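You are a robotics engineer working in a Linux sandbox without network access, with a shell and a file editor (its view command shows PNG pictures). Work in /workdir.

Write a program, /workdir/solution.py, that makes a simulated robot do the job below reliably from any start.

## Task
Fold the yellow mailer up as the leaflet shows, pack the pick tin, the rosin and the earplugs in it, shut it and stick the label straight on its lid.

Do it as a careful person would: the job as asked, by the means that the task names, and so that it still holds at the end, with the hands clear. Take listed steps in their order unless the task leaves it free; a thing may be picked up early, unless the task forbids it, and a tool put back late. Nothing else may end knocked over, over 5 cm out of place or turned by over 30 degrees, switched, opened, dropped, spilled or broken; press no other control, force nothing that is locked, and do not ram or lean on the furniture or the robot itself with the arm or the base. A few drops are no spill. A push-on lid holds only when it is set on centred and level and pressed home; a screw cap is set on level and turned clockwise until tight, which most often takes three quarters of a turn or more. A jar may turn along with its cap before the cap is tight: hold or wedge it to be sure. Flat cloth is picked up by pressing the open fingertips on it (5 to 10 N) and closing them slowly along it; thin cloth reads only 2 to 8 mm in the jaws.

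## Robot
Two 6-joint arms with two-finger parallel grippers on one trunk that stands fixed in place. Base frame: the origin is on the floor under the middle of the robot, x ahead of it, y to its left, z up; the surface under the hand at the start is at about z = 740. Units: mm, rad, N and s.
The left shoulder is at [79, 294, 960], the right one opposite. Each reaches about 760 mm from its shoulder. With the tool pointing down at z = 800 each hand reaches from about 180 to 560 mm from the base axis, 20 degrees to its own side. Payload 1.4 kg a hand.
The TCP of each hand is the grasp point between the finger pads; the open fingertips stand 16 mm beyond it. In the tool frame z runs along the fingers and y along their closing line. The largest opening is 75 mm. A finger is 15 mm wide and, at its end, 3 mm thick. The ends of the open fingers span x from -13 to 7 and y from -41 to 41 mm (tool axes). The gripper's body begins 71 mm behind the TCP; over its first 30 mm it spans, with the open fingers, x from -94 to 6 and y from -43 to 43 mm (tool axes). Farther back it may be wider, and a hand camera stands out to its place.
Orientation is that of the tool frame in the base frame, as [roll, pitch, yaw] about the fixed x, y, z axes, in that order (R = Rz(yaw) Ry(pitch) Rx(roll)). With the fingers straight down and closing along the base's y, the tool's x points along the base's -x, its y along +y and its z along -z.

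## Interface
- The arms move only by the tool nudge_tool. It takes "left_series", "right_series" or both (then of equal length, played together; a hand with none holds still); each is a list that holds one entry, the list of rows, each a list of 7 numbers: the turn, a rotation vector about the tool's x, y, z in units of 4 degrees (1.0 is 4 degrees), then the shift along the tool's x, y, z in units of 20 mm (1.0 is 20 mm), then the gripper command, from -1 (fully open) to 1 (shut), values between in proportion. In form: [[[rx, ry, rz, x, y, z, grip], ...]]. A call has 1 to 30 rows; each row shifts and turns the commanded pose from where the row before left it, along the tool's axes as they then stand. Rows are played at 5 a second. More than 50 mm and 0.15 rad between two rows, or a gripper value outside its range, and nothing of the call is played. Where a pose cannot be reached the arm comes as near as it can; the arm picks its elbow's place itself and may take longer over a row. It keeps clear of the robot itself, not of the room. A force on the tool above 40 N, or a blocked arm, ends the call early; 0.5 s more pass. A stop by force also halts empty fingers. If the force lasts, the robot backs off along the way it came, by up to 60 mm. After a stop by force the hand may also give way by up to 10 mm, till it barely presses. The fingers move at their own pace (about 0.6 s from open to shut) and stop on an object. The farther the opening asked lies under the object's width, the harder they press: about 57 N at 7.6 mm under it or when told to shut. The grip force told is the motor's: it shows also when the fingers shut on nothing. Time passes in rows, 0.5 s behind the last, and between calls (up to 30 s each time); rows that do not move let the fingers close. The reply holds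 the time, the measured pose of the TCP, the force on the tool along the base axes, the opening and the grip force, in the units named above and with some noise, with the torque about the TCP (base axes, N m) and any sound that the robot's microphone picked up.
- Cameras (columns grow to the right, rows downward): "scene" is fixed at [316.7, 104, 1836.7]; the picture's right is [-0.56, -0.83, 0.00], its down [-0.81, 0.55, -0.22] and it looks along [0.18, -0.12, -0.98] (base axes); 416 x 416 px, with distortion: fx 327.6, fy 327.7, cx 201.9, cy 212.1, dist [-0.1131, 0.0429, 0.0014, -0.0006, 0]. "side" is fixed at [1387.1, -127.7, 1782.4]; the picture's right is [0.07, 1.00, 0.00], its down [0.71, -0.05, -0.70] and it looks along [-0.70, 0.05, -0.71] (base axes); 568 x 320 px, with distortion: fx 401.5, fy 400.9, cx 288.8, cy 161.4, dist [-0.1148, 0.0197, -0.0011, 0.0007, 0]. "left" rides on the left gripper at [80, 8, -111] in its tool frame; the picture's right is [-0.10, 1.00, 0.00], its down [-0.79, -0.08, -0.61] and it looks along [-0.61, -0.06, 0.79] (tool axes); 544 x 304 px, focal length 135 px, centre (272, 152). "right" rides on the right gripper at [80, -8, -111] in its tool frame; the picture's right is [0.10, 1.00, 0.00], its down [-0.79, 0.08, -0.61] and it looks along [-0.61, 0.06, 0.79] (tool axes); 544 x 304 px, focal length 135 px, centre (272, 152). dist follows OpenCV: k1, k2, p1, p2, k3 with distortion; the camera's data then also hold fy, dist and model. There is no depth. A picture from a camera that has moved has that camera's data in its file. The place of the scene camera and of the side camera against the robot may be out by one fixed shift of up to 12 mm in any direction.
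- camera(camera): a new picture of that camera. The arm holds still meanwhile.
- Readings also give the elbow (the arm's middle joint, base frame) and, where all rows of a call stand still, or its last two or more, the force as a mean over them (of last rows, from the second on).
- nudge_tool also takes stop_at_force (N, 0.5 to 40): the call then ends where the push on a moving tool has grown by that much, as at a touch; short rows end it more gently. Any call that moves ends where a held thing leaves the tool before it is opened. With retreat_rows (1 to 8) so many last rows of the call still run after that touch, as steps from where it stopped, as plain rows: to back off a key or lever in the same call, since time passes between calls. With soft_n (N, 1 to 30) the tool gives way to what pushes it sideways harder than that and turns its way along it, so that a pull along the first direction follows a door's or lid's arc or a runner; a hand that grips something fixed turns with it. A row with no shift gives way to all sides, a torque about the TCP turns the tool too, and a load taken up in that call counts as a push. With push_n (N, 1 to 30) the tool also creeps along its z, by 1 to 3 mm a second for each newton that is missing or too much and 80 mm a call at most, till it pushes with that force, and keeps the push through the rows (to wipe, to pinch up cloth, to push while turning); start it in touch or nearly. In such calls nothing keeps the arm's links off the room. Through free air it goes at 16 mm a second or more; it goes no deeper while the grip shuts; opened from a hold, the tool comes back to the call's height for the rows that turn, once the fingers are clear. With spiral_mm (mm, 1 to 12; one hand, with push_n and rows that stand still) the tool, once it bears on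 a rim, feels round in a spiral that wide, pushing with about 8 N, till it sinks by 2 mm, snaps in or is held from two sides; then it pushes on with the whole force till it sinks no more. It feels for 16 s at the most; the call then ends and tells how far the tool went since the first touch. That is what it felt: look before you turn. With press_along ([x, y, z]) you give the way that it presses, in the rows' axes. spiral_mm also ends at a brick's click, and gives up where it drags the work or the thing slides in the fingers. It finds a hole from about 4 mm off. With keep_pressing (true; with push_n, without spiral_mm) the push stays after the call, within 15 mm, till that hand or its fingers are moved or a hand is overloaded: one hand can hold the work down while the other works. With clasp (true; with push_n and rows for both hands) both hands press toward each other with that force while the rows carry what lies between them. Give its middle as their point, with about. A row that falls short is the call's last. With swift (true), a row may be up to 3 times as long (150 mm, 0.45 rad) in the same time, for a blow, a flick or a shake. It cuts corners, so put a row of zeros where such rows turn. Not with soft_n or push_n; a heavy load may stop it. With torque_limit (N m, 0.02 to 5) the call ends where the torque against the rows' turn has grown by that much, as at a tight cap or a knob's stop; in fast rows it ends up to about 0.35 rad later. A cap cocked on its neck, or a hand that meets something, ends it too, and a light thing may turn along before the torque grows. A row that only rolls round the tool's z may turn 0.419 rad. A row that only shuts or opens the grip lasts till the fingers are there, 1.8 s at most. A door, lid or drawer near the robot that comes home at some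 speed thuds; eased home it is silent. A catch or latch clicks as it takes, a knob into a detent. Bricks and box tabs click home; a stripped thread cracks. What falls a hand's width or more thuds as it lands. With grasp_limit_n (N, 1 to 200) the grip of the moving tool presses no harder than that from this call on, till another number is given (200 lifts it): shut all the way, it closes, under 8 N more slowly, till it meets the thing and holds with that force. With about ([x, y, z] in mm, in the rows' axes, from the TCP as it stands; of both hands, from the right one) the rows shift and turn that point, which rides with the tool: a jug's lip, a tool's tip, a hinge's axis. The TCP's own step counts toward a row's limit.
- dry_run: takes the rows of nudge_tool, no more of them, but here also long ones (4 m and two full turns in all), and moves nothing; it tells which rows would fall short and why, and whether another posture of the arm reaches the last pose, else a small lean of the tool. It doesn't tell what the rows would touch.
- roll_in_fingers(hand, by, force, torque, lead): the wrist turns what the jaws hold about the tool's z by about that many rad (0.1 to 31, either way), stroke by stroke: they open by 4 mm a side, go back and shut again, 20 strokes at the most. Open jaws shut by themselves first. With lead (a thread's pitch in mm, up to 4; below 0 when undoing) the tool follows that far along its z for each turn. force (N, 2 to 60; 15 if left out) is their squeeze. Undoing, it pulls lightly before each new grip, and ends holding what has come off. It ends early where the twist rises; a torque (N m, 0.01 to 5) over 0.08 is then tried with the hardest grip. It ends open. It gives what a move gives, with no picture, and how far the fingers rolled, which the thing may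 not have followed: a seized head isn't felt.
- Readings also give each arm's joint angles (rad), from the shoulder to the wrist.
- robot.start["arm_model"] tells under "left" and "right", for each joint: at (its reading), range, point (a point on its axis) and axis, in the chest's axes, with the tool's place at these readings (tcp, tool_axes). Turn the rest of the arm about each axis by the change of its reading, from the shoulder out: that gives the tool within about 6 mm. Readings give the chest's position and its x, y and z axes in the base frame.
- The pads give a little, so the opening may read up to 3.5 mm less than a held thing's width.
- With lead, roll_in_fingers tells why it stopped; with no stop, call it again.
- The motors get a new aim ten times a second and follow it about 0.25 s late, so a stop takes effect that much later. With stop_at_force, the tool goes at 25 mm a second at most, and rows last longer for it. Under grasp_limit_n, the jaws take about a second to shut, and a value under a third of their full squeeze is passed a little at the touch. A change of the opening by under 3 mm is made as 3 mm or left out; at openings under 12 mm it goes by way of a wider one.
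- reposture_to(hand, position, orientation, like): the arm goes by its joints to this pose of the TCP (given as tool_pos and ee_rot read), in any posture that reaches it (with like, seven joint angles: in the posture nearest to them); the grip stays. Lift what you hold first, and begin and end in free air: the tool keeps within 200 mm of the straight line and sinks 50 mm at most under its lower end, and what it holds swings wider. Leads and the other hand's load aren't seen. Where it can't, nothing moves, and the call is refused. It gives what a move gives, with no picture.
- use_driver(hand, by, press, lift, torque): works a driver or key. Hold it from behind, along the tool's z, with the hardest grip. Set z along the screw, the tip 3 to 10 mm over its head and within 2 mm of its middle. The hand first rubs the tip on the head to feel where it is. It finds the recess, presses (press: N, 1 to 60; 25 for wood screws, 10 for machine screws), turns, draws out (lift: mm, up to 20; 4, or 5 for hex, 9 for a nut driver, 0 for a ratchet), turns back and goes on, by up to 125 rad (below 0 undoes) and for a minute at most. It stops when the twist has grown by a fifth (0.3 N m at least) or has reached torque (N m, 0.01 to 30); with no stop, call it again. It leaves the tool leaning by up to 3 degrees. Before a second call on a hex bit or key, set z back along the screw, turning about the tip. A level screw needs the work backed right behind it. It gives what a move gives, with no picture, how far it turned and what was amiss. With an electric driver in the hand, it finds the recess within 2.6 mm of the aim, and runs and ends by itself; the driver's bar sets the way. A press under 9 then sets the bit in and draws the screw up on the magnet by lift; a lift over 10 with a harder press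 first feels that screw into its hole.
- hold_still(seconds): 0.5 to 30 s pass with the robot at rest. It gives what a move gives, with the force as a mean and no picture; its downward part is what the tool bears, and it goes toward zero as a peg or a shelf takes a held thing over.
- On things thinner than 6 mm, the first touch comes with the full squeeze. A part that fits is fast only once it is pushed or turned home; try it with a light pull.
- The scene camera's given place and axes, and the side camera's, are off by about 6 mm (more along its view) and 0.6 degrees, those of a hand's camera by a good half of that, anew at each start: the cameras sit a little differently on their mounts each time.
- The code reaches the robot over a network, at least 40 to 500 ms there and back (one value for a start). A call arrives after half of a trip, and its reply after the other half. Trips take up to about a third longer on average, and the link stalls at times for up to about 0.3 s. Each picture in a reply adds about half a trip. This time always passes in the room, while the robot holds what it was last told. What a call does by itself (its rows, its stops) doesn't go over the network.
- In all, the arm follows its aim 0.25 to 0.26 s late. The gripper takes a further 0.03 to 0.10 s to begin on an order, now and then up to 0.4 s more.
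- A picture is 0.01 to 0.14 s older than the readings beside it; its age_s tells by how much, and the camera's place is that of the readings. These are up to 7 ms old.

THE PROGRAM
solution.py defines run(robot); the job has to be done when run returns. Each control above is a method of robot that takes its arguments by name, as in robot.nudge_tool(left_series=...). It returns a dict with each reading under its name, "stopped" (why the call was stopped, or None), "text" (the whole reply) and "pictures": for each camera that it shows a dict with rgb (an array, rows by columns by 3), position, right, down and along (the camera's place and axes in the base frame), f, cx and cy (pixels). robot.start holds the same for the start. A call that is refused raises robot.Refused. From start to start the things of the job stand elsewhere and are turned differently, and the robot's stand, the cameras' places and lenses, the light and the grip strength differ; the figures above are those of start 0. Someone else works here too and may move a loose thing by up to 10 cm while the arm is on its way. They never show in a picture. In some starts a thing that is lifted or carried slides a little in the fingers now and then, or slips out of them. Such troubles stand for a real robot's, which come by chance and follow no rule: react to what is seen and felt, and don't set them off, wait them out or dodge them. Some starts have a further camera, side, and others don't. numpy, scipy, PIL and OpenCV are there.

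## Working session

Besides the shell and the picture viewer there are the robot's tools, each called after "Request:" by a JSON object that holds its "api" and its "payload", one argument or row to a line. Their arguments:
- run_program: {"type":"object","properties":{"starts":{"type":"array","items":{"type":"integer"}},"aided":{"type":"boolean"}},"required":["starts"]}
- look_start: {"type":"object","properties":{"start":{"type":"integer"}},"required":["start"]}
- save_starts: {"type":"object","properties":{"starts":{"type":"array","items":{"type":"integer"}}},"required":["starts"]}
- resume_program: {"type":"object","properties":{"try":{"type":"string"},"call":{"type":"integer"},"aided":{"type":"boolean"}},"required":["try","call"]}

Start 0 reads:
time: 0.0
left_tool_pos: [340.6, 198.0, 956.5]
left_ee_rot: [-3.134, 0.0, -3.141]
left_contact_force: [0.1, -0.2, -0.2]
left_wrist_torque: [0.0, 0.0, 0.02]
left_opening: 75.0
left_grip_force: 0.1
left_joint angles: [0.3, 0.26, 0.0, 1.623, 1.257, 1.564, 0.302]
left_elbow: [144.0, 273.9, 1215.0]
right_tool_pos: [306.8, -128.1, 956.7]
right_ee_rot: [3.133, 0.002, -3.135]
right_contact_force: [-0.1, -0.2, -0.4]
right_wrist_torque: [-0.05, -0.03, -0.05]
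right_opening: 75.0
right_grip_force: 0.1
right_joint angles: [0.531, 0.25, 0.0, 1.635, 1.251, 1.564, 0.525]
right_elbow: [134.3, -257.0, 1216.0]
chest position: [0.1, -0.0, 960.0]
chest axes: [[1.0, 0.0, 0.0], [0.0, 1.0, 0.0], [0.0, 0.0, 1.0]]
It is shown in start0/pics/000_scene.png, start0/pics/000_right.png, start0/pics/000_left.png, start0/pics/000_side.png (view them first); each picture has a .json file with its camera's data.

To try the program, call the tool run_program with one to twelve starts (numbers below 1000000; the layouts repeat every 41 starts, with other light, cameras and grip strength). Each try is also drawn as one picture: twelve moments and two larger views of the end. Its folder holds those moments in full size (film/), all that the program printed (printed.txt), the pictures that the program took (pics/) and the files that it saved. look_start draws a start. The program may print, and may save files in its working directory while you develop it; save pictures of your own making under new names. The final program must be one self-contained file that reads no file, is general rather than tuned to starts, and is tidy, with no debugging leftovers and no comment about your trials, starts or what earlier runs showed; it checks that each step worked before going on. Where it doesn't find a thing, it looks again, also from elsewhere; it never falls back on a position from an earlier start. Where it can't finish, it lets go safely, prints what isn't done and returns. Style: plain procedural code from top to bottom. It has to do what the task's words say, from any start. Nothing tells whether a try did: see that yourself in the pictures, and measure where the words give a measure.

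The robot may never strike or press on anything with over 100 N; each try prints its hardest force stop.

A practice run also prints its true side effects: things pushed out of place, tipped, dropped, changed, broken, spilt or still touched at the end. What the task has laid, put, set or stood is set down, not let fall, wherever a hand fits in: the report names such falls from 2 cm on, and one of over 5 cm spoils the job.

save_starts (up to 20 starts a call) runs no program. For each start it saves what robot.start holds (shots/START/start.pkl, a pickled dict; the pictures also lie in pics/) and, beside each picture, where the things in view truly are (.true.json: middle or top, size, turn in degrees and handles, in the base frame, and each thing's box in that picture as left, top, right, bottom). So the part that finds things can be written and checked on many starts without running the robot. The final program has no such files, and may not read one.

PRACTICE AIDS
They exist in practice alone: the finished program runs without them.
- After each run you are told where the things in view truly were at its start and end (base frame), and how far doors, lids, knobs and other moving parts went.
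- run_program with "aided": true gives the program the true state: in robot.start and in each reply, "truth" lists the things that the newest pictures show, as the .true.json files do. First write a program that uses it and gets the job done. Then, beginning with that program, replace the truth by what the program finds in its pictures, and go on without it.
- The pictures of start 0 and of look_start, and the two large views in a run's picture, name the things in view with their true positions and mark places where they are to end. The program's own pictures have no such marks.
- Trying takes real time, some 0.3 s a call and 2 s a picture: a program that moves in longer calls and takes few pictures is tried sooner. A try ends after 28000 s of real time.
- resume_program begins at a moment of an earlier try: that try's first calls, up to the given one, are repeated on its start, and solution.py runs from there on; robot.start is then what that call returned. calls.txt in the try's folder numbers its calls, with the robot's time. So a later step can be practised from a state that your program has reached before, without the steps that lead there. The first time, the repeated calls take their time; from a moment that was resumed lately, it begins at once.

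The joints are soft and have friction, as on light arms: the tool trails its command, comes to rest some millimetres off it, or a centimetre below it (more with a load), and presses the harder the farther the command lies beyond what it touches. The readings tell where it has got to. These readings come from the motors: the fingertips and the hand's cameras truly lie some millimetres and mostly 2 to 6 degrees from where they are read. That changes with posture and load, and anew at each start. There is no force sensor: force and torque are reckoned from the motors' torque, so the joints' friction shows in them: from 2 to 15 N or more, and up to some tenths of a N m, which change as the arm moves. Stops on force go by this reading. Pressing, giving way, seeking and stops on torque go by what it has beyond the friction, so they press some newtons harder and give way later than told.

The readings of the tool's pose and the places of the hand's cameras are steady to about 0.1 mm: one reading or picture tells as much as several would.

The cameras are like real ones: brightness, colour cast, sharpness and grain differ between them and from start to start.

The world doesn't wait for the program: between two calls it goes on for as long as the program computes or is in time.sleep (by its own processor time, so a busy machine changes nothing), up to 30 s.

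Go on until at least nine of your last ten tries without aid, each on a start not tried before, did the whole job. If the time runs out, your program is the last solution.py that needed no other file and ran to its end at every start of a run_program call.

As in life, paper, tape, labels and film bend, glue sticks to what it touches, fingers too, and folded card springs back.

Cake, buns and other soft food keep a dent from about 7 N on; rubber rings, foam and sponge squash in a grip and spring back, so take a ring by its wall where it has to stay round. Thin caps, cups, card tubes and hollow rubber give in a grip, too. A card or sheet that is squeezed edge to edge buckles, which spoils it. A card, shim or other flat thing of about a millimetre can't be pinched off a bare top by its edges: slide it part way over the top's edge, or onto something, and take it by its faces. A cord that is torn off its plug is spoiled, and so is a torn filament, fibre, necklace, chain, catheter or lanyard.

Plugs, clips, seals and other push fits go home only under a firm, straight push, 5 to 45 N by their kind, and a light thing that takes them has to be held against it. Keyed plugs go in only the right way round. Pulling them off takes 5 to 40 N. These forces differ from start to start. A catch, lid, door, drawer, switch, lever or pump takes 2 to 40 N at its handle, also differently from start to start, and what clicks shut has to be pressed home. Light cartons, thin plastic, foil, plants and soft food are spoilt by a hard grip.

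```bash
cd /workdir; ls -laR . | head -50; for f in start0/pics/*.json; do echo $f; cat $f; echo; done; nproc; free -g; python3 -V
```

```text
.:
total 16
drwxr-xr-x  4 agent agent 4096 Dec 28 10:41 .
drwxr-xr-x 22 root  root  4096 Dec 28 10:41 ..
drwxr-xr-x  2 agent agent 4096 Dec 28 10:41 pics
drwxr-xr-x  3 agent agent 4096 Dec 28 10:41 start0

./pics:
total 8
drwxr-xr-x 2 agent agent 4096 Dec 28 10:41 .
drwxr-xr-x 4 agent agent 4096 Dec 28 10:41 ..

./start0:
total 12
drwxr-xr-x 3 agent agent 4096 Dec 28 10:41 .
drwxr-xr-x 4 agent agent 4096 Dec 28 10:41 ..
drwxr-xr-x 2 agent agent 4096 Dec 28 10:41 pics

./start0/pics:
total 1052
drwxr-xr-x 2 agent agent   4096 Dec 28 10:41 .
drwxr-xr-x 3 agent agent   4096 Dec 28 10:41 ..
-rw-r--r-- 1 agent agent    198 Jan  1  1970 000_left.json
-rw-r--r-- 1 agent agent 244396 Jan  1  1970 000_left.png
-rw-r--r-- 1 agent agent    196 Jan  1  1970 000_right.json
-rw-r--r-- 1 agent agent 251458 Jan  1  1970 000_right.png
-rw-r--r-- 1 agent agent    272 Jan  1  1970 000_scene.json
-rw-r--r-- 1 agent agent 263734 Jan  1  1970 000_scene.png
-rw-r--r-- 1 agent agent    275 Jan  1  1970 000_side.json
-rw-r--r-- 1 agent agent 285562 Jan  1  1970 000_side.png
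start0/pics/000_left.json
{"position": [261.2, 207.2, 1067.8], "right": [0.0965, 0.9953, -0.0095], "down": [0.7874, -0.0705, 0.6125], "along": [0.6089, -0.0666, -0.7905], "f": 135.0, "cx": 272.0, "cy": 152.0, "age_s": 0.014}
start0/pics/000_right.json
{"position": [226.0, -136.6, 1067.8], "right": [-0.1043, 0.9946, 0.0061], "down": [0.7861, 0.0787, 0.613], "along": [0.6091, 0.0687, -0.7901], "f": 135.0, "cx": 272.0, "cy": 152.0, "age_s": 0.018}
start0/pics/000_scene.json
{"position": [316.7, 104.0, 1836.7], "right": [-0.563, -0.8264, 0.0], "down": [-0.8062, 0.5492, -0.22], "along": [0.1818, -0.1238, -0.9755], "f": 327.6, "cx": 201.9, "cy": 212.1, "fy": 327.7, "dist": [-0.1131, 0.0429, 0.0014, -0.0006, 0], "model": "radial", "age_s": 0.03}
start0/pics/000_side.json
{"position": [1387.1, -127.7, 1782.4], "right": [0.0661, 0.9978, 0.0], "down": [0.7089, -0.0469, -0.7038], "along": [-0.7022, 0.0465, -0.7104], "f": 401.5, "cx": 288.8, "cy": 161.4, "fy": 400.9, "dist": [-0.1148, 0.0197, -0.0011, 0.0007, 0], "model": "radial", "age_s": 0.04}
2
               total        used        free      shared  buff/cache   available
Mem:               3           0           3           0           0           3
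Swap:              0           0           0
Python 3.13.15
```

View /workdir/start0/pics/000_scene.png

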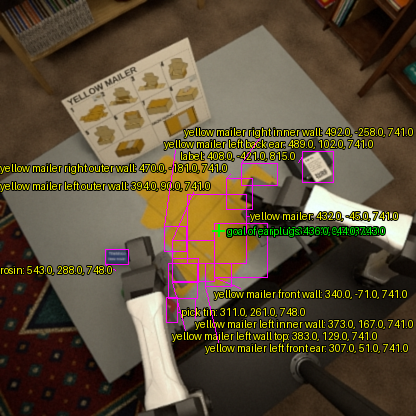

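View /workdir/start0/pics/000_right.png

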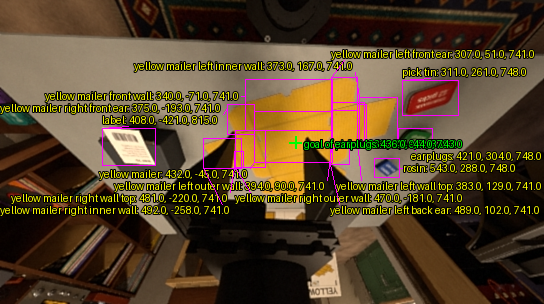

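View /workdir/start0/pics/000_left.png

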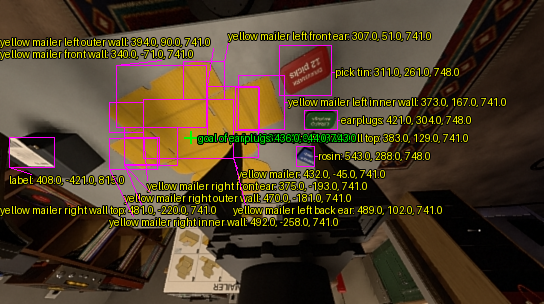

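View /workdir/start0/pics/000_side.png

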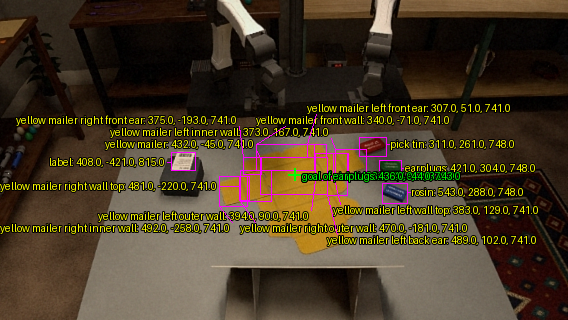

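Request:
{"api": "save_starts", "payload": {
  "starts": [0,1,2,3,4,5,6,7,8,9,10,11,12,13,14,15,16,17,18,19]
}}

```text
shots/0: start.pkl, pics/000_scene.true.json, pics/000_right.true.json, pics/000_left.true.json, pics/000_side.true.json
shots/1: start.pkl, pics/000_scene.true.json, pics/000_right.true.json, pics/000_left.true.json, pics/000_side.true.json
shots/2: start.pkl, pics/000_scene.true.json, pics/000_right.true.json, pics/000_left.true.json, pics/000_side.true.json
shots/3: start.pkl, pics/000_scene.true.json, pics/000_right.true.json, pics/000_left.true.json, pics/000_side.true.json
shots/4: start.pkl, pics/000_scene.true.json, pics/000_right.true.json, pics/000_left.true.json, pics/000_side.true.json
shots/5: start.pkl, pics/000_scene.true.json, pics/000_right.true.json, pics/000_left.true.json, pics/000_side.true.json
shots/6: start.pkl, pics/000_scene.true.json, pics/000_right.true.json, pics/000_left.true.json, pics/000_side.true.json
shots/7: start.pkl, pics/000_scene.true.json, pics/000_right.true.json, pics/000_left.true.json, pics/000_side.true.json
shots/8: start.pkl, pics/000_scene.true.json, pics/000_right.true.json, pics/000_left.true.json, pics/000_side.true.json
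shots/9: start.pkl, pics/000_scene.true.json, pics/000_right.true.json, pics/000_left.true.json, pics/000_side.true.json
shots/10: start.pkl, pics/000_scene.true.json, pics/000_right.true.json, pics/000_left.true.json, pics/000_side.true.json
shots/11: start.pkl, pics/000_scene.true.json, pics/000_right.true.json, pics/000_left.true.json, pics/000_side.true.json
shots/12: start.pkl, pics/000_scene.true.json, pics/000_right.true.json, pics/000_left.true.json, pics/000_side.true.json
shots/13: start.pkl, pics/000_scene.true.json, pics/000_right.true.json, pics/000_left.true.json, pics/000_side.true.json
shots/14: start.pkl, pics/000_scene.true.json, pics/000_right.true.json, pics/000_left.true.json, pics/000_side.true.json
shots/15: start.pkl, pics/000_scene.true.json, pics/000_right.true.json, pics/000_left.true.json, pics/000_side.true.json
shots/16: start.pkl, pics/000_scene.true.json, pics/000_right.true.json, pics/000_left.true.json, pics/000_side.true.json
shots/17: start.pkl, pics/000_scene.true.json, pics/000_right.true.json, pics/000_left.true.json, pics/000_side.true.json
shots/18: start.pkl, pics/000_scene.true.json, pics/000_right.true.json, pics/000_left.true.json, pics/000_side.true.json
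shots/19: start.pkl, pics/000_scene.true.json, pics/000_right.true.json, pics/000_left.true.json, pics/000_side.true.json
```

Request:
{"api": "save_starts", "payload": {
  "starts": [20,21,22,23,24,25,26,27,28,29,30,31,32,33,34,35,36,37,38,39]
}}

```text
shots/20: start.pkl, pics/000_scene.true.json, pics/000_right.true.json, pics/000_left.true.json, pics/000_side.true.json
shots/21: start.pkl, pics/000_scene.true.json, pics/000_right.true.json, pics/000_left.true.json, pics/000_side.true.json
shots/22: start.pkl, pics/000_scene.true.json, pics/000_right.true.json, pics/000_left.true.json, pics/000_side.true.json
shots/23: start.pkl, pics/000_scene.true.json, pics/000_right.true.json, pics/000_left.true.json, pics/000_side.true.json
shots/24: start.pkl, pics/000_scene.true.json, pics/000_right.true.json, pics/000_left.true.json, pics/000_side.true.json
shots/25: start.pkl, pics/000_scene.true.json, pics/000_right.true.json, pics/000_left.true.json, pics/000_side.true.json
shots/26: start.pkl, pics/000_scene.true.json, pics/000_right.true.json, pics/000_left.true.json, pics/000_side.true.json
shots/27: start.pkl, pics/000_scene.true.json, pics/000_right.true.json, pics/000_left.true.json, pics/000_side.true.json
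shots/28: start.pkl, pics/000_scene.true.json, pics/000_right.true.json, pics/000_left.true.json, pics/000_side.true.json
shots/29: start.pkl, pics/000_scene.true.json, pics/000_right.true.json, pics/000_left.true.json, pics/000_side.true.json
shots/30: start.pkl, pics/000_scene.true.json, pics/000_right.true.json, pics/000_left.true.json, pics/000_side.true.json
shots/31: start.pkl, pics/000_scene.true.json, pics/000_right.true.json, pics/000_left.true.json, pics/000_side.true.json
shots/32: start.pkl, pics/000_scene.true.json, pics/000_right.true.json, pics/000_left.true.json, pics/000_side.true.json
shots/33: start.pkl, pics/000_scene.true.json, pics/000_right.true.json, pics/000_left.true.json, pics/000_side.true.json
shots/34: start.pkl, pics/000_scene.true.json, pics/000_right.true.json, pics/000_left.true.json, pics/000_side.true.json
shots/35: start.pkl, pics/000_scene.true.json, pics/000_right.true.json, pics/000_left.true.json, pics/000_side.true.json
shots/36: start.pkl, pics/000_scene.true.json, pics/000_right.true.json, pics/000_left.true.json, pics/000_side.true.json
shots/37: start.pkl, pics/000_scene.true.json, pics/000_right.true.json, pics/000_left.true.json, pics/000_side.true.json
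shots/38: start.pkl, pics/000_scene.true.json, pics/000_right.true.json, pics/000_left.true.json, pics/000_side.true.json
shots/39: start.pkl, pics/000_scene.true.json, pics/000_right.true.json, pics/000_left.true.json, pics/000_side.true.json
```

```bash
cd /workdir; ls -R shots/0; cat shots/0/pics/000_scene.true.json; echo; python3 -c "
import pickle
d=pickle.load(open('shots/0/start.pkl','rb'))
for k,v in d.items():
    if k=='pictures':
        for c,p in v.items(): print(c,{a:(b if a!='rgb' else b.shape) for a,b in p.items()})
    else: print(k,':',v)
"; pip list 2>/dev/null
```

```text
shots/0:
pics
start.pkl

shots/0/pics:
000_left.json
000_left.png
000_left.true.json
000_right.json
000_right.png
000_right.true.json
000_scene.json
000_scene.png
000_scene.true.json
000_side.json
000_side.png
000_side.true.json
{"time_s": 0.0, "things": [{"name": "yellow mailer", "centre": [432.0, -45.0, 741.0], "size": [206.0, 118.0, 3.0], "yaw": -74.0, "tilt": 0, "foot_top_z": [740.0, 743.0], "box": [187, 194, 246, 263]}, {"name": "pick tin", "centre": [311.0, 261.0, 748.0], "size": [95.0, 57.0, 16.0], "yaw": -69.0, "tilt": 0, "foot_top_z": [740.0, 756.0], "box": [166, 297, 177, 322]}, {"name": "yellow mailer inside", "top": [436.0, -44.0, 743.0], "size": [162.0, 91.0], "yaw": -74.0}, {"name": "rosin", "centre": [543.0, 288.0, 748.0], "size": [72.0, 44.0, 16.0], "yaw": -124.0, "tilt": 0, "foot_top_z": [740.0, 756.0], "box": [105, 249, 128, 264]}, {"name": "earplugs", "centre": [421.0, 304.0, 748.0], "size": [74.0, 46.0, 17.0], "yaw": -96.0, "tilt": 0, "foot_top_z": [740.0, 757.0]}, {"name": "label", "centre": [408.0, -421.0, 815.0], "size": [64.0, 90.0, 0.0], "yaw": -97.0, "tilt": 0, "foot_top_z": [814.0, 816.0], "box": [302, 151, 333, 182]}, {"name": "yellow mailer left inner wall",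 "centre": [373.0, 167.0, 741.0], "handles": [[365.0, 195.0, 741.0]], "moves": "turns", "axis": [0.96, 0.27, 0.0], "pivot": [383.0, 132.0, 741.0], "now": 0.0, "shut_open": [90.0, 0.0], "box": [168, 263, 197, 298]}, {"name": "yellow mailer front wall", "centre": [340.0, -71.0, 741.0], "moves": "turns", "axis": [-0.27, 0.96, 0.0], "pivot": [375.0, -61.0, 741.0], "now": 0.0, "shut_open": [90.0, 0.0], "box": [214, 223, 267, 277]}, {"name": "yellow mailer left wall top", "centre": [383.0, 129.0, 741.0], "moves": "turns", "axis": [0.96, 0.27, 0.0], "pivot": [384.0, 125.0, 741.0], "now": 0.0, "shut_open": [90.0, 0.0], "box": [172, 258, 198, 282]}, {"name": "yellow mailer right front ear", "centre": [375.0, -193.0, 741.0], "handles": [[384.0, -211.0, 741.0]], "moves": "turns", "axis": [-0.96, -0.27, 0.0], "pivot": [366.0, -168.0, 741.0], "now": -0.0, "shut_open": [90.0, 0.0]}, {"name": "yellow mailer left outer wall", "centre": [394.0, 90.0, 741.0], "moves": "turns", "axis": [0.96, 0.27, 0.0], "pivot": [404.0, 54.0, 741.0], "now": -0.0, "shut_open": [90.0, 0.0], "box": [172, 240, 214, 281]}, {"name": "yellow mailer left front ear", "centre": [307.0, 51.0, 741.0], "handles": [[305.0, 71.0, 741.0]], "moves": "turns", "axis": [0.96, 0.27, 0.0], "pivot": [312.0, 25.0, 741.0], "now": -0.0, "shut_open": [90.0, 0.0], "box": [205, 263, 231, 286]}, {"name": "yellow mailer right outer wall", "centre": [470.0, -181.0, 741.0], "moves": "turns", "axis": [-0.96, -0.27, 0.0], "pivot": [460.0, -145.0, 741.0], "now": -0.0, "shut_open": [90.0, 0.0], "box": [226, 178, 252, 209]}, {"name": "yellow mailer left back ear", "centre": [489.0, 102.0, 741.0], "handles": [[480.0, 120.0, 741.0]], "moves": "turns", "axis": [0.96, 0.27, 0.0], "pivot": [498.0, 77.0, 741.0], "now": 0.0, "shut_open": [90.0, 0.0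], "box": [164, 226, 186, 251]}, {"name": "yellow mailer right wall top", "centre": [481.0, -220.0, 741.0], "moves": "turns", "axis": [-0.96, -0.27, 0.0], "pivot": [480.0, -216.0, 741.0], "now": 0.0, "shut_open": [90.0, 0.0]}, {"name": "yellow mailer right inner wall", "centre": [492.0, -258.0, 741.0], "handles": [[499.0, -286.0, 741.0]], "moves": "turns", "axis": [-0.96, -0.27, 0.0], "pivot": [482.0, -223.0, 741.0], "now": 0.0, "shut_open": [90.0, 0.0], "box": [241, 163, 277, 185]}]}
stopped : None
text : time: 0.0
left_tool_pos: [340.6, 198.0, 956.5]
left_ee_rot: [-3.134, 0.0, -3.141]
left_contact_force: [0.1, -0.2, -0.2]
left_wrist_torque: [0.0, 0.0, 0.02]
left_opening: 75.0
left_grip_force: 0.1
left_joint angles: [0.3, 0.26, 0.0, 1.623, 1.257, 1.564, 0.302]
left_elbow: [144.0, 273.9, 1215.0]
right_tool_pos: [306.8, -128.1, 956.7]
right_ee_rot: [3.133, 0.002, -3.135]
right_contact_force: [-0.1, -0.2, -0.4]
right_wrist_torque: [-0.05, -0.03, -0.05]
right_opening: 75.0
right_grip_force: 0.1
right_joint angles: [0.531, 0.25, 0.0, 1.635, 1.251, 1.564, 0.525]
right_elbow: [134.3, -257.0, 1216.0]
chest position: [0.1, -0.0, 960.0]
chest axes: [[1.0, 0.0, 0.0], [0.0, 1.0, 0.0], [0.0, 0.0, 1.0]]
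time : 0.0
left_tool_pos : [340.6, 198.0, 956.5]
left_ee_rot : [-3.134, 0.0, -3.141]
left_contact_force : [0.1, -0.2, -0.2]
left_wrist_torque : [0.0, 0.0, 0.02]
left_opening : 75.0
left_grip_force : 0.1
left_joint angles : [0.3, 0.26, 0.0, 1.623, 1.257, 1.564, 0.302]
left_elbow : [144.0, 273.9, 1215.0]
right_tool_pos : [306.8, -128.1, 956.7]
right_ee_rot : [3.133, 0.002, -3.135]
right_contact_force : [-0.1, -0.2, -0.4]
right_wrist_torque : [-0.05, -0.03, -0.05]
right_opening : 75.0
right_grip_force : 0.1
right_joint angles : [0.531, 0.25, 0.0, 1.635, 1.251, 1.564, 0.525]
right_elbow : [134.3, -257.0, 1216.0]
chest position : [0.1, -0.0, 960.0]
chest axes : [[1.0, 0.0, 0.0], [0.0, 1.0, 0.0], [0.0, 0.0, 1.0]]
scene {'position': array([ 316.7,  104. , 1836.7]), 'right': array([-0.563 , -0.8264,  0.    ]), 'down': array([-0.8062,  0.5492, -0.22  ]), 'along': array([ 0.1818, -0.1238, -0.9755]), 'f': 327.6, 'cx': 201.9, 'cy': 212.1, 'fy': 327.7, 'dist': array([-0.1131,  0.0429,  0.0014, -0.0006,  0.    ]), 'model': 'radial', 'age_s': 0.03, 'rgb': (416, 416, 3)}
right {'position': array([ 226. , -136.6, 1067.8]), 'right': array([-0.1043,  0.9946,  0.0061]), 'down': array([0.7861, 0.0787, 0.613 ]), 'along': array([ 0.6091,  0.0687, -0.7901]), 'f': 135.0, 'cx': 272.0, 'cy': 152.0, 'age_s': 0.018, 'rgb': (304, 544, 3)}
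left {'position': array([ 261.2,  207.2, 1067.8]), 'right': array([ 0.0965,  0.9953, -0.0095]), 'down': array([ 0.7874, -0.0705,  0.6125]), 'along': array([ 0.6089, -0.0666, -0.7905]), 'f': 135.0, 'cx': 272.0, 'cy': 152.0, 'age_s': 0.014, 'rgb': (304, 544, 3)}
side {'position': array([1387.1, -127.7, 1782.4]), 'right': array([0.0661, 0.9978, 0.    ]), 'down': array([ 0.7089, -0.0469, -0.7038]), 'along': array([-0.7022,  0.0465, -0.7104]), 'f': 401.5, 'cx': 288.8, 'cy': 161.4, 'fy': 400.9, 'dist': array([-0.1148,  0.0197, -0.0011,  0.0007,  0.    ]), 'model': 'radial', 'age_s': 0.04, 'rgb': (320, 568, 3)}
arm_model : {'left': {'at': [0.30107, 0.26075, 0.0, 1.62228, 1.25664, 1.56451, 0.30142], 'range': [[-2.58309, 3.01942], [-1.53589, 2.05949], [0.0, 0.0], [0.03491, 3.05433], [-1.53589, 1.53589], [0.03491, 3.10669], [-2.05949, 2.05949]], 'point': [[60.0, 300.0, -40.9], [79.1, 294.0, 0.0], [79.1, 294.0, 0.0], [144.1, 273.9, 255.1], [384.4, 199.3, 236.9], [422.2, 187.6, 163.0], [384.5, 199.0, 127.6]], 'axis': [[0.0, 0.0, -1.0], [0.2965, 0.955, 0.0], [0.0, 0.0, 0.0], [0.2965, 0.955, 0.0], [0.2965, 0.955, 0.0], [0.955, -0.2965, 0.0019], [0.0, 0.0066, 1.0]], 'slides': [False, False, False, False, False, False, False], 'tcp': [340.5, 198.1, -3.4], 'tool_axes': [[-1.0, -0.0004, 0.0], [-0.0004, 1.0, -0.0066], [0.0, -0.0066, -1.0]]}, 'right': {'at': [0.53128, 0.24993, 0.0, 1.63537, 1.25105, 1.56382, 0.52482], 'range': [[-2.58309, 3.01942], [-1.53589, 2.05949], [0.0, 0.0], [0.03491, 3.05433], [-1.53589, 1.53589], [0.03491, 3.10669], [-2.05949, 2.05949]], 'point': [[60.0, -300.0, -40.9], [77.2, -289.8, 0.0], [77.2, -289.8, 0.0], [133.5, -256.8, 255.8], [350.4, -129.3, 237.1], [384.8, -109.1, 163.3], [350.8, -128.8, 127.8]], 'axis': [[0.0, 0.0, 1.0], [-0.5066, 0.8622, 0.0], [0.0, 0.0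, 0.0], [-0.5066, 0.8622, 0.0], [-0.5066, 0.8622, 0.0], [-0.8621, -0.5066, -0.0052], [0.0009, 0.0087, -1.0]], 'slides': [False, False, False, False, False, False, False], 'tcp': [306.9, -128.0, -3.3], 'tool_axes': [[-1.0, -0.0064, -0.001], [-0.0064, 0.9999, 0.0087], [0.0009, 0.0087, -1.0]]}}
```

```bash
cd /workdir; mkdir -p v; python3 -c "
from PIL import Image
for c in ['scene','side','left','right']:
    im=Image.open(f'shots/0/pics/000_{c}.png'); s=3 if c=='scene' else 2.5
    im.resize((int(im.width*s),int(im.height*s)),Image.LANCZOS).save(f'v/s0_{c}.png')
"; python3 -c "import numpy,scipy,cv2,PIL;print(numpy.__version__,scipy.__version__,cv2.__version__,PIL.__version__)"; python3 -c "import mujoco" ; python3 -c "import matplotlib"; python3 -c "import sklearn"; python3 -c "import torch"; which gcc g++
```

```text
2.3.5 1.16.1 4.12.0 12.3.0Traceback (most recent call last):
  File "<string>", line 1, in <module>
    import matplotlib
ModuleNotFoundError: No module named 'matplotlib'
Traceback (most recent call last):
  File "<string>", line 1, in <module>
    import sklearn
ModuleNotFoundError: No module named 'sklearn'
Traceback (most recent call last):
  File "<string>", line 1, in <module>
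    import torch
ModuleNotFoundError: No module named 'torch'
which: no gcc in (/usr/local/sbin:/usr/local/bin:/usr/sbin:/usr/bin:/sbin:/bin)
which: no g++ in (/usr/local/sbin:/usr/local/bin:/usr/sbin:/usr/bin:/sbin:/bin)
```

View /workdir/v/s0_scene.png

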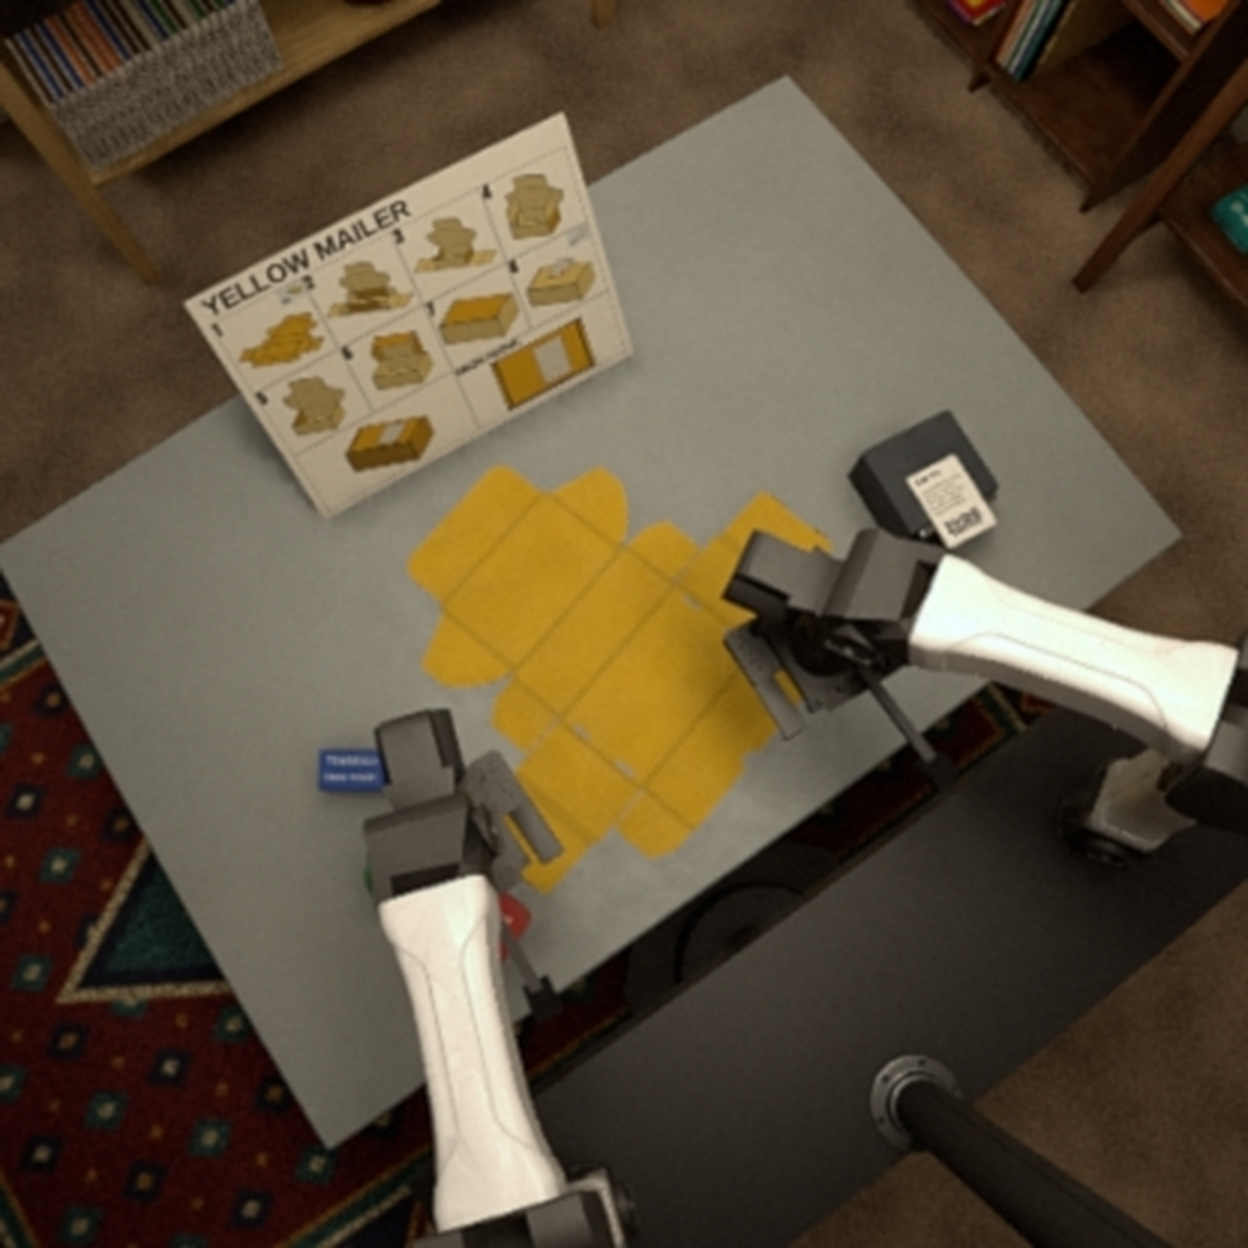

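View /workdir/v/s0_side.png

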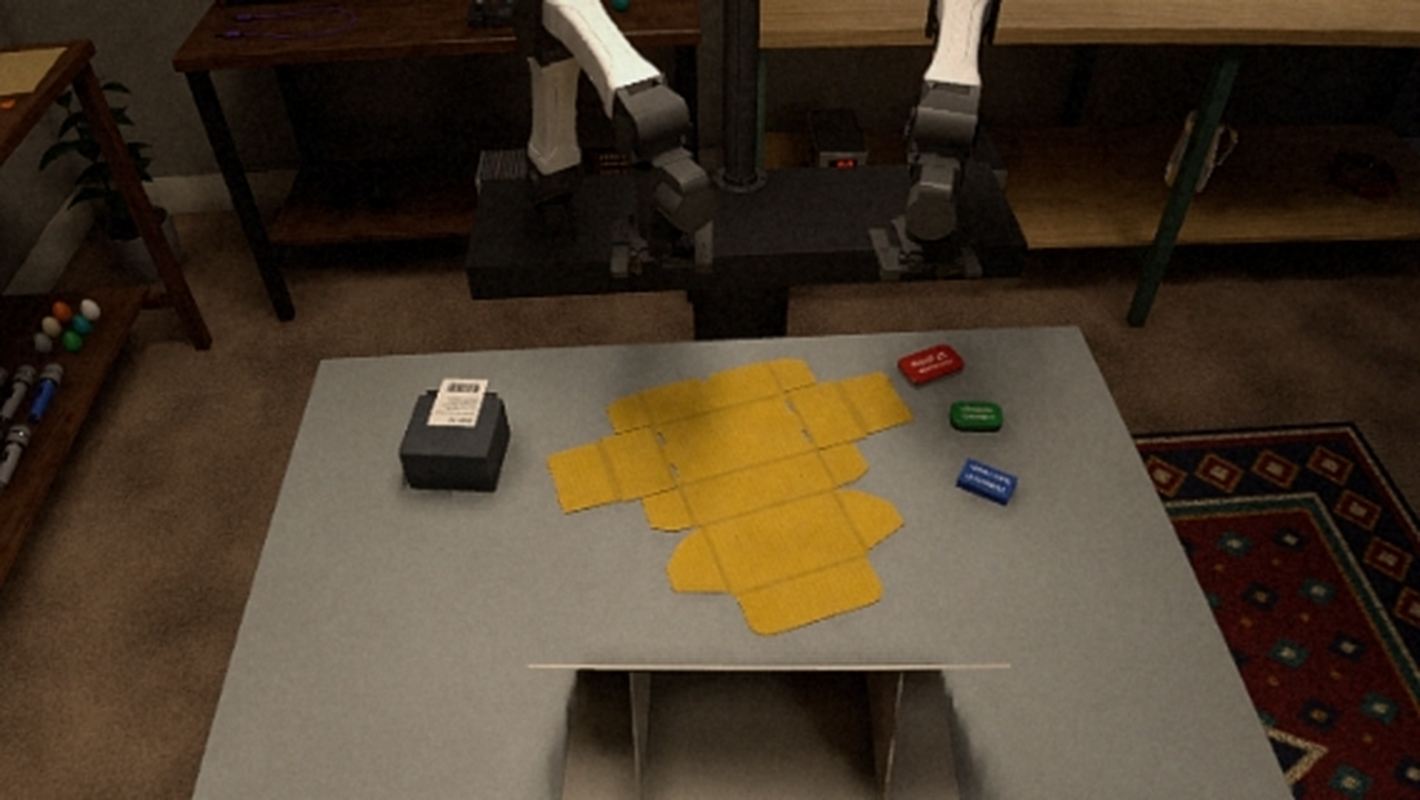

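```bash
cd /workdir; python3 -c "import mujoco; print(mujoco.__version__)"; python3 - <<'E'
import json,glob,pickle
for s in range(40):
    th={}
    for f in glob.glob(f'shots/{s}/pics/*.true.json'):
        for t in json.load(open(f))['things']: th[t['name']]=t
    d=pickle.load(open(f'shots/{s}/start.pkl','rb'))
    print(s,list(d['pictures']),d['chest position'],d['left_tool_pos'],d['right_tool_pos'])
    for n,t in th.items():
        if 'size' in t and n!='yellow mailer inside': print('    ',n,t.get('centre',t.get('top')),t['size'],t['yaw'],t.get('foot_top_z'))
    if s>11: break
names=set()
for s in range(40):
    for f in glob.glob(f'shots/{s}/pics/*.true.json'):
        for t in json.load(open(f))['things']: names.add(t['name'])
print(names)
E
```

```text
3.10.0
0 ['scene', 'right', 'left', 'side'] [0.1, -0.0, 960.0] [340.6, 198.0, 956.5] [306.8, -128.1, 956.7]
     yellow mailer [432.0, -45.0, 741.0] [206.0, 118.0, 3.0] -74.0 [740.0, 743.0]
     pick tin [311.0, 261.0, 748.0] [95.0, 57.0, 16.0] -69.0 [740.0, 756.0]
     rosin [543.0, 288.0, 748.0] [72.0, 44.0, 16.0] -124.0 [740.0, 756.0]
     earplugs [421.0, 304.0, 748.0] [74.0, 46.0, 17.0] -96.0 [740.0, 757.0]
     label [408.0, -421.0, 815.0] [64.0, 90.0, 0.0] -97.0 [814.0, 816.0]
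1 ['scene', 'right', 'left', 'side'] [0.0, 0.0, 960.0] [336.8, 204.2, 983.4] [305.3, -125.5, 993.6]
     yellow mailer [391.0, -91.0, 741.0] [206.0, 118.0, 3.0] -117.0 [740.0, 743.0]
     pick tin [278.0, 279.0, 748.0] [95.0, 57.0, 16.0] -72.0 [740.0, 756.0]
     rosin [478.0, 334.0, 748.0] [72.0, 44.0, 16.0] 64.0 [740.0, 756.0]
     earplugs [366.0, 343.0, 748.0] [74.0, 46.0, 17.0] -103.0 [740.0, 757.0]
     label [369.0, -373.0, 815.0] [64.0, 90.0, 0.0] -102.0 [814.0, 816.0]
2 ['scene', 'right', 'left', 'side'] [0.0, -0.2, 960.1] [336.6, 208.2, 978.6] [262.3, -82.2, 1016.4]
     yellow mailer [447.0, -15.0, 741.0] [206.0, 118.0, 3.0] -90.0 [740.0, 743.0]
     pick tin [381.0, 338.0, 748.0] [95.0, 57.0, 16.0] -90.0 [740.0, 756.0]
     rosin [581.0, 301.0, 748.0] [72.0, 44.0, 16.0] -140.0 [740.0, 756.0]
     earplugs [485.0, 328.0, 748.0] [74.0, 46.0, 17.0] -77.0 [740.0, 757.0]
     label [425.0, -364.0, 815.0] [64.0, 90.0, 0.0] -97.0 [814.0, 816.0]
3 ['scene', 'right', 'left', 'side'] [-0.1, -0.1, 960.0] [285.0, 434.6, 955.6] [364.1, -253.3, 957.1]
     yellow mailer [464.0, -165.0, 741.0] [206.0, 118.0, 3.0] -112.0 [740.0, 743.0]
     pick tin [383.0, 191.0, 748.0] [95.0, 57.0, 16.0] -86.0 [740.0, 756.0]
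     rosin [593.0, 224.0, 748.0] [72.0, 44.0, 16.0] 21.0 [740.0, 756.0]
     earplugs [485.0, 150.0, 748.0] [74.0, 46.0, 17.0] -80.0 [740.0, 757.0]
     label [455.0, -516.0, 815.0] [64.0, 90.0, 0.0] -103.0 [814.0, 816.0]
4 ['scene', 'right', 'left', 'side'] [0.1, -0.2, 959.8] [235.3, 488.2, 1005.7] [255.4, -92.2, 1020.0]
     yellow mailer [441.0, -37.0, 741.0] [206.0, 118.0, 3.0] -57.0 [740.0, 743.0]
     pick tin [345.0, 313.0, 748.0] [95.0, 57.0, 16.0] -84.0 [740.0, 756.0]
     rosin [521.0, 333.0, 748.0] [72.0, 44.0, 16.0] -46.0 [740.0, 756.0]
     earplugs [428.0, 282.0, 748.0] [74.0, 46.0, 17.0] -91.0 [740.0, 757.0]
     label [386.0, -393.0, 815.0] [64.0, 90.0, 0.0] -70.0 [814.0, 816.0]
5 ['scene', 'right', 'left', 'side'] [-0.1, -0.0, 960.1] [301.7, 145.3, 1009.6] [354.6, -172.4, 957.0]
     yellow mailer [372.0, -95.0, 741.0] [206.0, 118.0, 3.0] -97.0 [740.0, 743.0]
     pick tin [273.0, 215.0, 748.0] [95.0, 57.0, 16.0] -95.0 [740.0, 756.0]
     rosin [497.0, 245.0, 748.0] [72.0, 44.0, 16.0] -30.0 [740.0, 756.0]
     earplugs [360.0, 230.0, 748.0] [74.0, 46.0, 17.0] -86.0 [740.0, 757.0]
     label [372.0, -469.0, 815.0] [64.0, 90.0, 0.0] -77.0 [814.0, 816.0]
6 ['scene', 'right', 'left', 'side'] [-0.2, 0.1, 960.0] [292.3, 162.7, 1015.5] [353.6, -173.0, 957.3]
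     yellow mailer [343.0, -87.0, 741.0] [206.0, 118.0, 3.0] -55.0 [740.0, 743.0]
     pick tin [266.0, 276.0, 748.0] [95.0, 57.0, 16.0] -85.0 [740.0, 756.0]
     rosin [497.0, 275.0, 748.0] [72.0, 44.0, 16.0] 150.0 [740.0, 756.0]
     earplugs [374.0, 256.0, 748.0] [74.0, 46.0, 17.0] -91.0 [740.0, 757.0]
     label [332.0, -441.0, 815.0] [64.0, 90.0, 0.0] -117.0 [814.0, 816.0]
7 ['scene', 'right', 'left', 'side'] [0.1, 0.0, 959.9] [314.7, 107.1, 957.3] [355.7, -169.9, 957.3]
     yellow mailer [446.0, -189.0, 741.0] [206.0, 118.0, 3.0] -109.0 [740.0, 743.0]
     pick tin [300.0, 225.0, 748.0] [95.0, 57.0, 16.0] -89.0 [740.0, 756.0]
     rosin [549.0, 254.0, 748.0] [72.0, 44.0, 16.0] -38.0 [740.0, 756.0]
     earplugs [435.0, 194.0, 748.0] [74.0, 46.0, 17.0] -109.0 [740.0, 757.0]
     label [423.0, -525.0, 815.0] [64.0, 90.0, 0.0] -83.0 [814.0, 816.0]
8 ['scene', 'right', 'left', 'side'] [0.1, 0.1, 960.0] [275.0, 450.9, 954.8] [252.3, -476.3, 1006.7]
     yellow mailer [459.0, -125.0, 741.0] [206.0, 118.0, 3.0] -115.0 [740.0, 743.0]
     pick tin [366.0, 216.0, 748.0] [95.0, 57.0, 16.0] -76.0 [740.0, 756.0]
     rosin [574.0, 251.0, 748.0] [72.0, 44.0, 16.0] 81.0 [740.0, 756.0]
     earplugs [483.0, 216.0, 748.0] [74.0, 46.0, 17.0] -92.0 [740.0, 757.0]
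     label [480.0, -531.0, 815.0] [64.0, 90.0, 0.0] -72.0 [814.0, 816.0]
     label feeder [516.0, -519.0, 777.0] [120.0, 118.0, 75.0] -72.0 [740.0, 815.0]
9 ['scene', 'right', 'left', 'side'] [0.0, -0.1, 960.0] [255.4, 94.3, 1011.7] [307.6, -122.4, 956.8]
     yellow mailer [342.0, -113.0, 741.0] [206.0, 118.0, 3.0] -73.0 [740.0, 743.0]
     pick tin [254.0, 283.0, 748.0] [95.0, 57.0, 16.0] -121.0 [740.0, 756.0]
     rosin [495.0, 343.0, 748.0] [72.0, 44.0, 16.0] 67.0 [740.0, 756.0]
     earplugs [362.0, 280.0, 748.0] [74.0, 46.0, 17.0] -96.0 [740.0, 757.0]
     label [329.0, -460.0, 815.0] [64.0, 90.0, 0.0] -79.0 [814.0, 816.0]
10 ['scene', 'right', 'left', 'side'] [-0.1, -0.0, 960.0] [307.8, 126.4, 978.5] [256.6, -90.9, 1005.5]
     yellow mailer [307.0, -142.0, 741.0] [206.0, 118.0, 3.0] -112.0 [740.0, 743.0]
     pick tin [220.0, 281.0, 748.0] [95.0, 57.0, 16.0] -74.0 [740.0, 756.0]
     rosin [422.0, 276.0, 748.0] [72.0, 44.0, 16.0] -66.0 [740.0, 756.0]
     earplugs [327.0, 264.0, 748.0] [74.0, 46.0, 17.0] -73.0 [740.0, 757.0]
     label [334.0, -427.0, 815.0] [64.0, 90.0, 0.0] -56.0 [814.0, 816.0]
11 ['scene', 'right', 'left', 'side'] [0.1, -0.1, 959.9] [314.2, 105.3, 956.8] [296.2, -154.4, 992.4]
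     yellow mailer [324.0, -109.0, 741.0] [206.0, 118.0, 3.0] -107.0 [740.0, 743.0]
     pick tin [279.0, 236.0, 748.0] [95.0, 57.0, 16.0] -55.0 [740.0, 756.0]
     rosin [473.0, 308.0, 748.0] [72.0, 44.0, 16.0] 14.0 [740.0, 756.0]
     earplugs [389.0, 202.0, 748.0] [74.0, 46.0, 17.0] -101.0 [740.0, 757.0]
     label [360.0, -515.0, 815.0] [64.0, 90.0, 0.0] -63.0 [814.0, 816.0]
12 ['scene', 'right', 'left', 'side'] [0.0, 0.1, 960.2] [358.2, 309.7, 955.6] [270.0, -45.2, 994.8]
     yellow mailer [334.0, 1.0, 741.0] [206.0, 118.0, 3.0] -89.0 [740.0, 743.0]
     pick tin [260.0, 361.0, 748.0] [95.0, 57.0, 16.0] -108.0 [740.0, 756.0]
     rosin [469.0, 374.0, 748.0] [72.0, 44.0, 16.0] -80.0 [740.0, 756.0]
     earplugs [374.0, 350.0, 748.0] [74.0, 46.0, 17.0] -97.0 [740.0, 757.0]
     label [342.0, -362.0, 815.0] [64.0, 90.0, 0.0] -102.0 [814.0, 816.0]
{'yellow mailer right front ear', 'yellow mailer left back ear', 'yellow mailer left lid wing', 'earplugs', 'label feeder', 'yellow mailer right wall top', 'yellow mailer lid', 'yellow mailer right inner wall', 'yellow mailer left front ear', 'yellow mailer right back ear', 'yellow mailer left inner wall', 'pick tin', 'rosin', 'yellow mailer front wall', 'yellow mailer inside', 'yellow mailer left outer wall', 'label', 'yellow mailer right lid wing', 'yellow mailer back wall', 'yellow mailer left wall top', 'yellow mailer right outer wall', 'yellow mailer'}
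```

```bash
cd /workdir; python3 - <<'E'
from PIL import Image
W=Image.new('RGB',(416*4,416*3))
for s in range(12):
    W.paste(Image.open(f'shots/{s}/pics/000_scene.png'),(416*(s%4),416*(s//4)))
W.save('v/m1.png')
E
```

```text
(no output)
```

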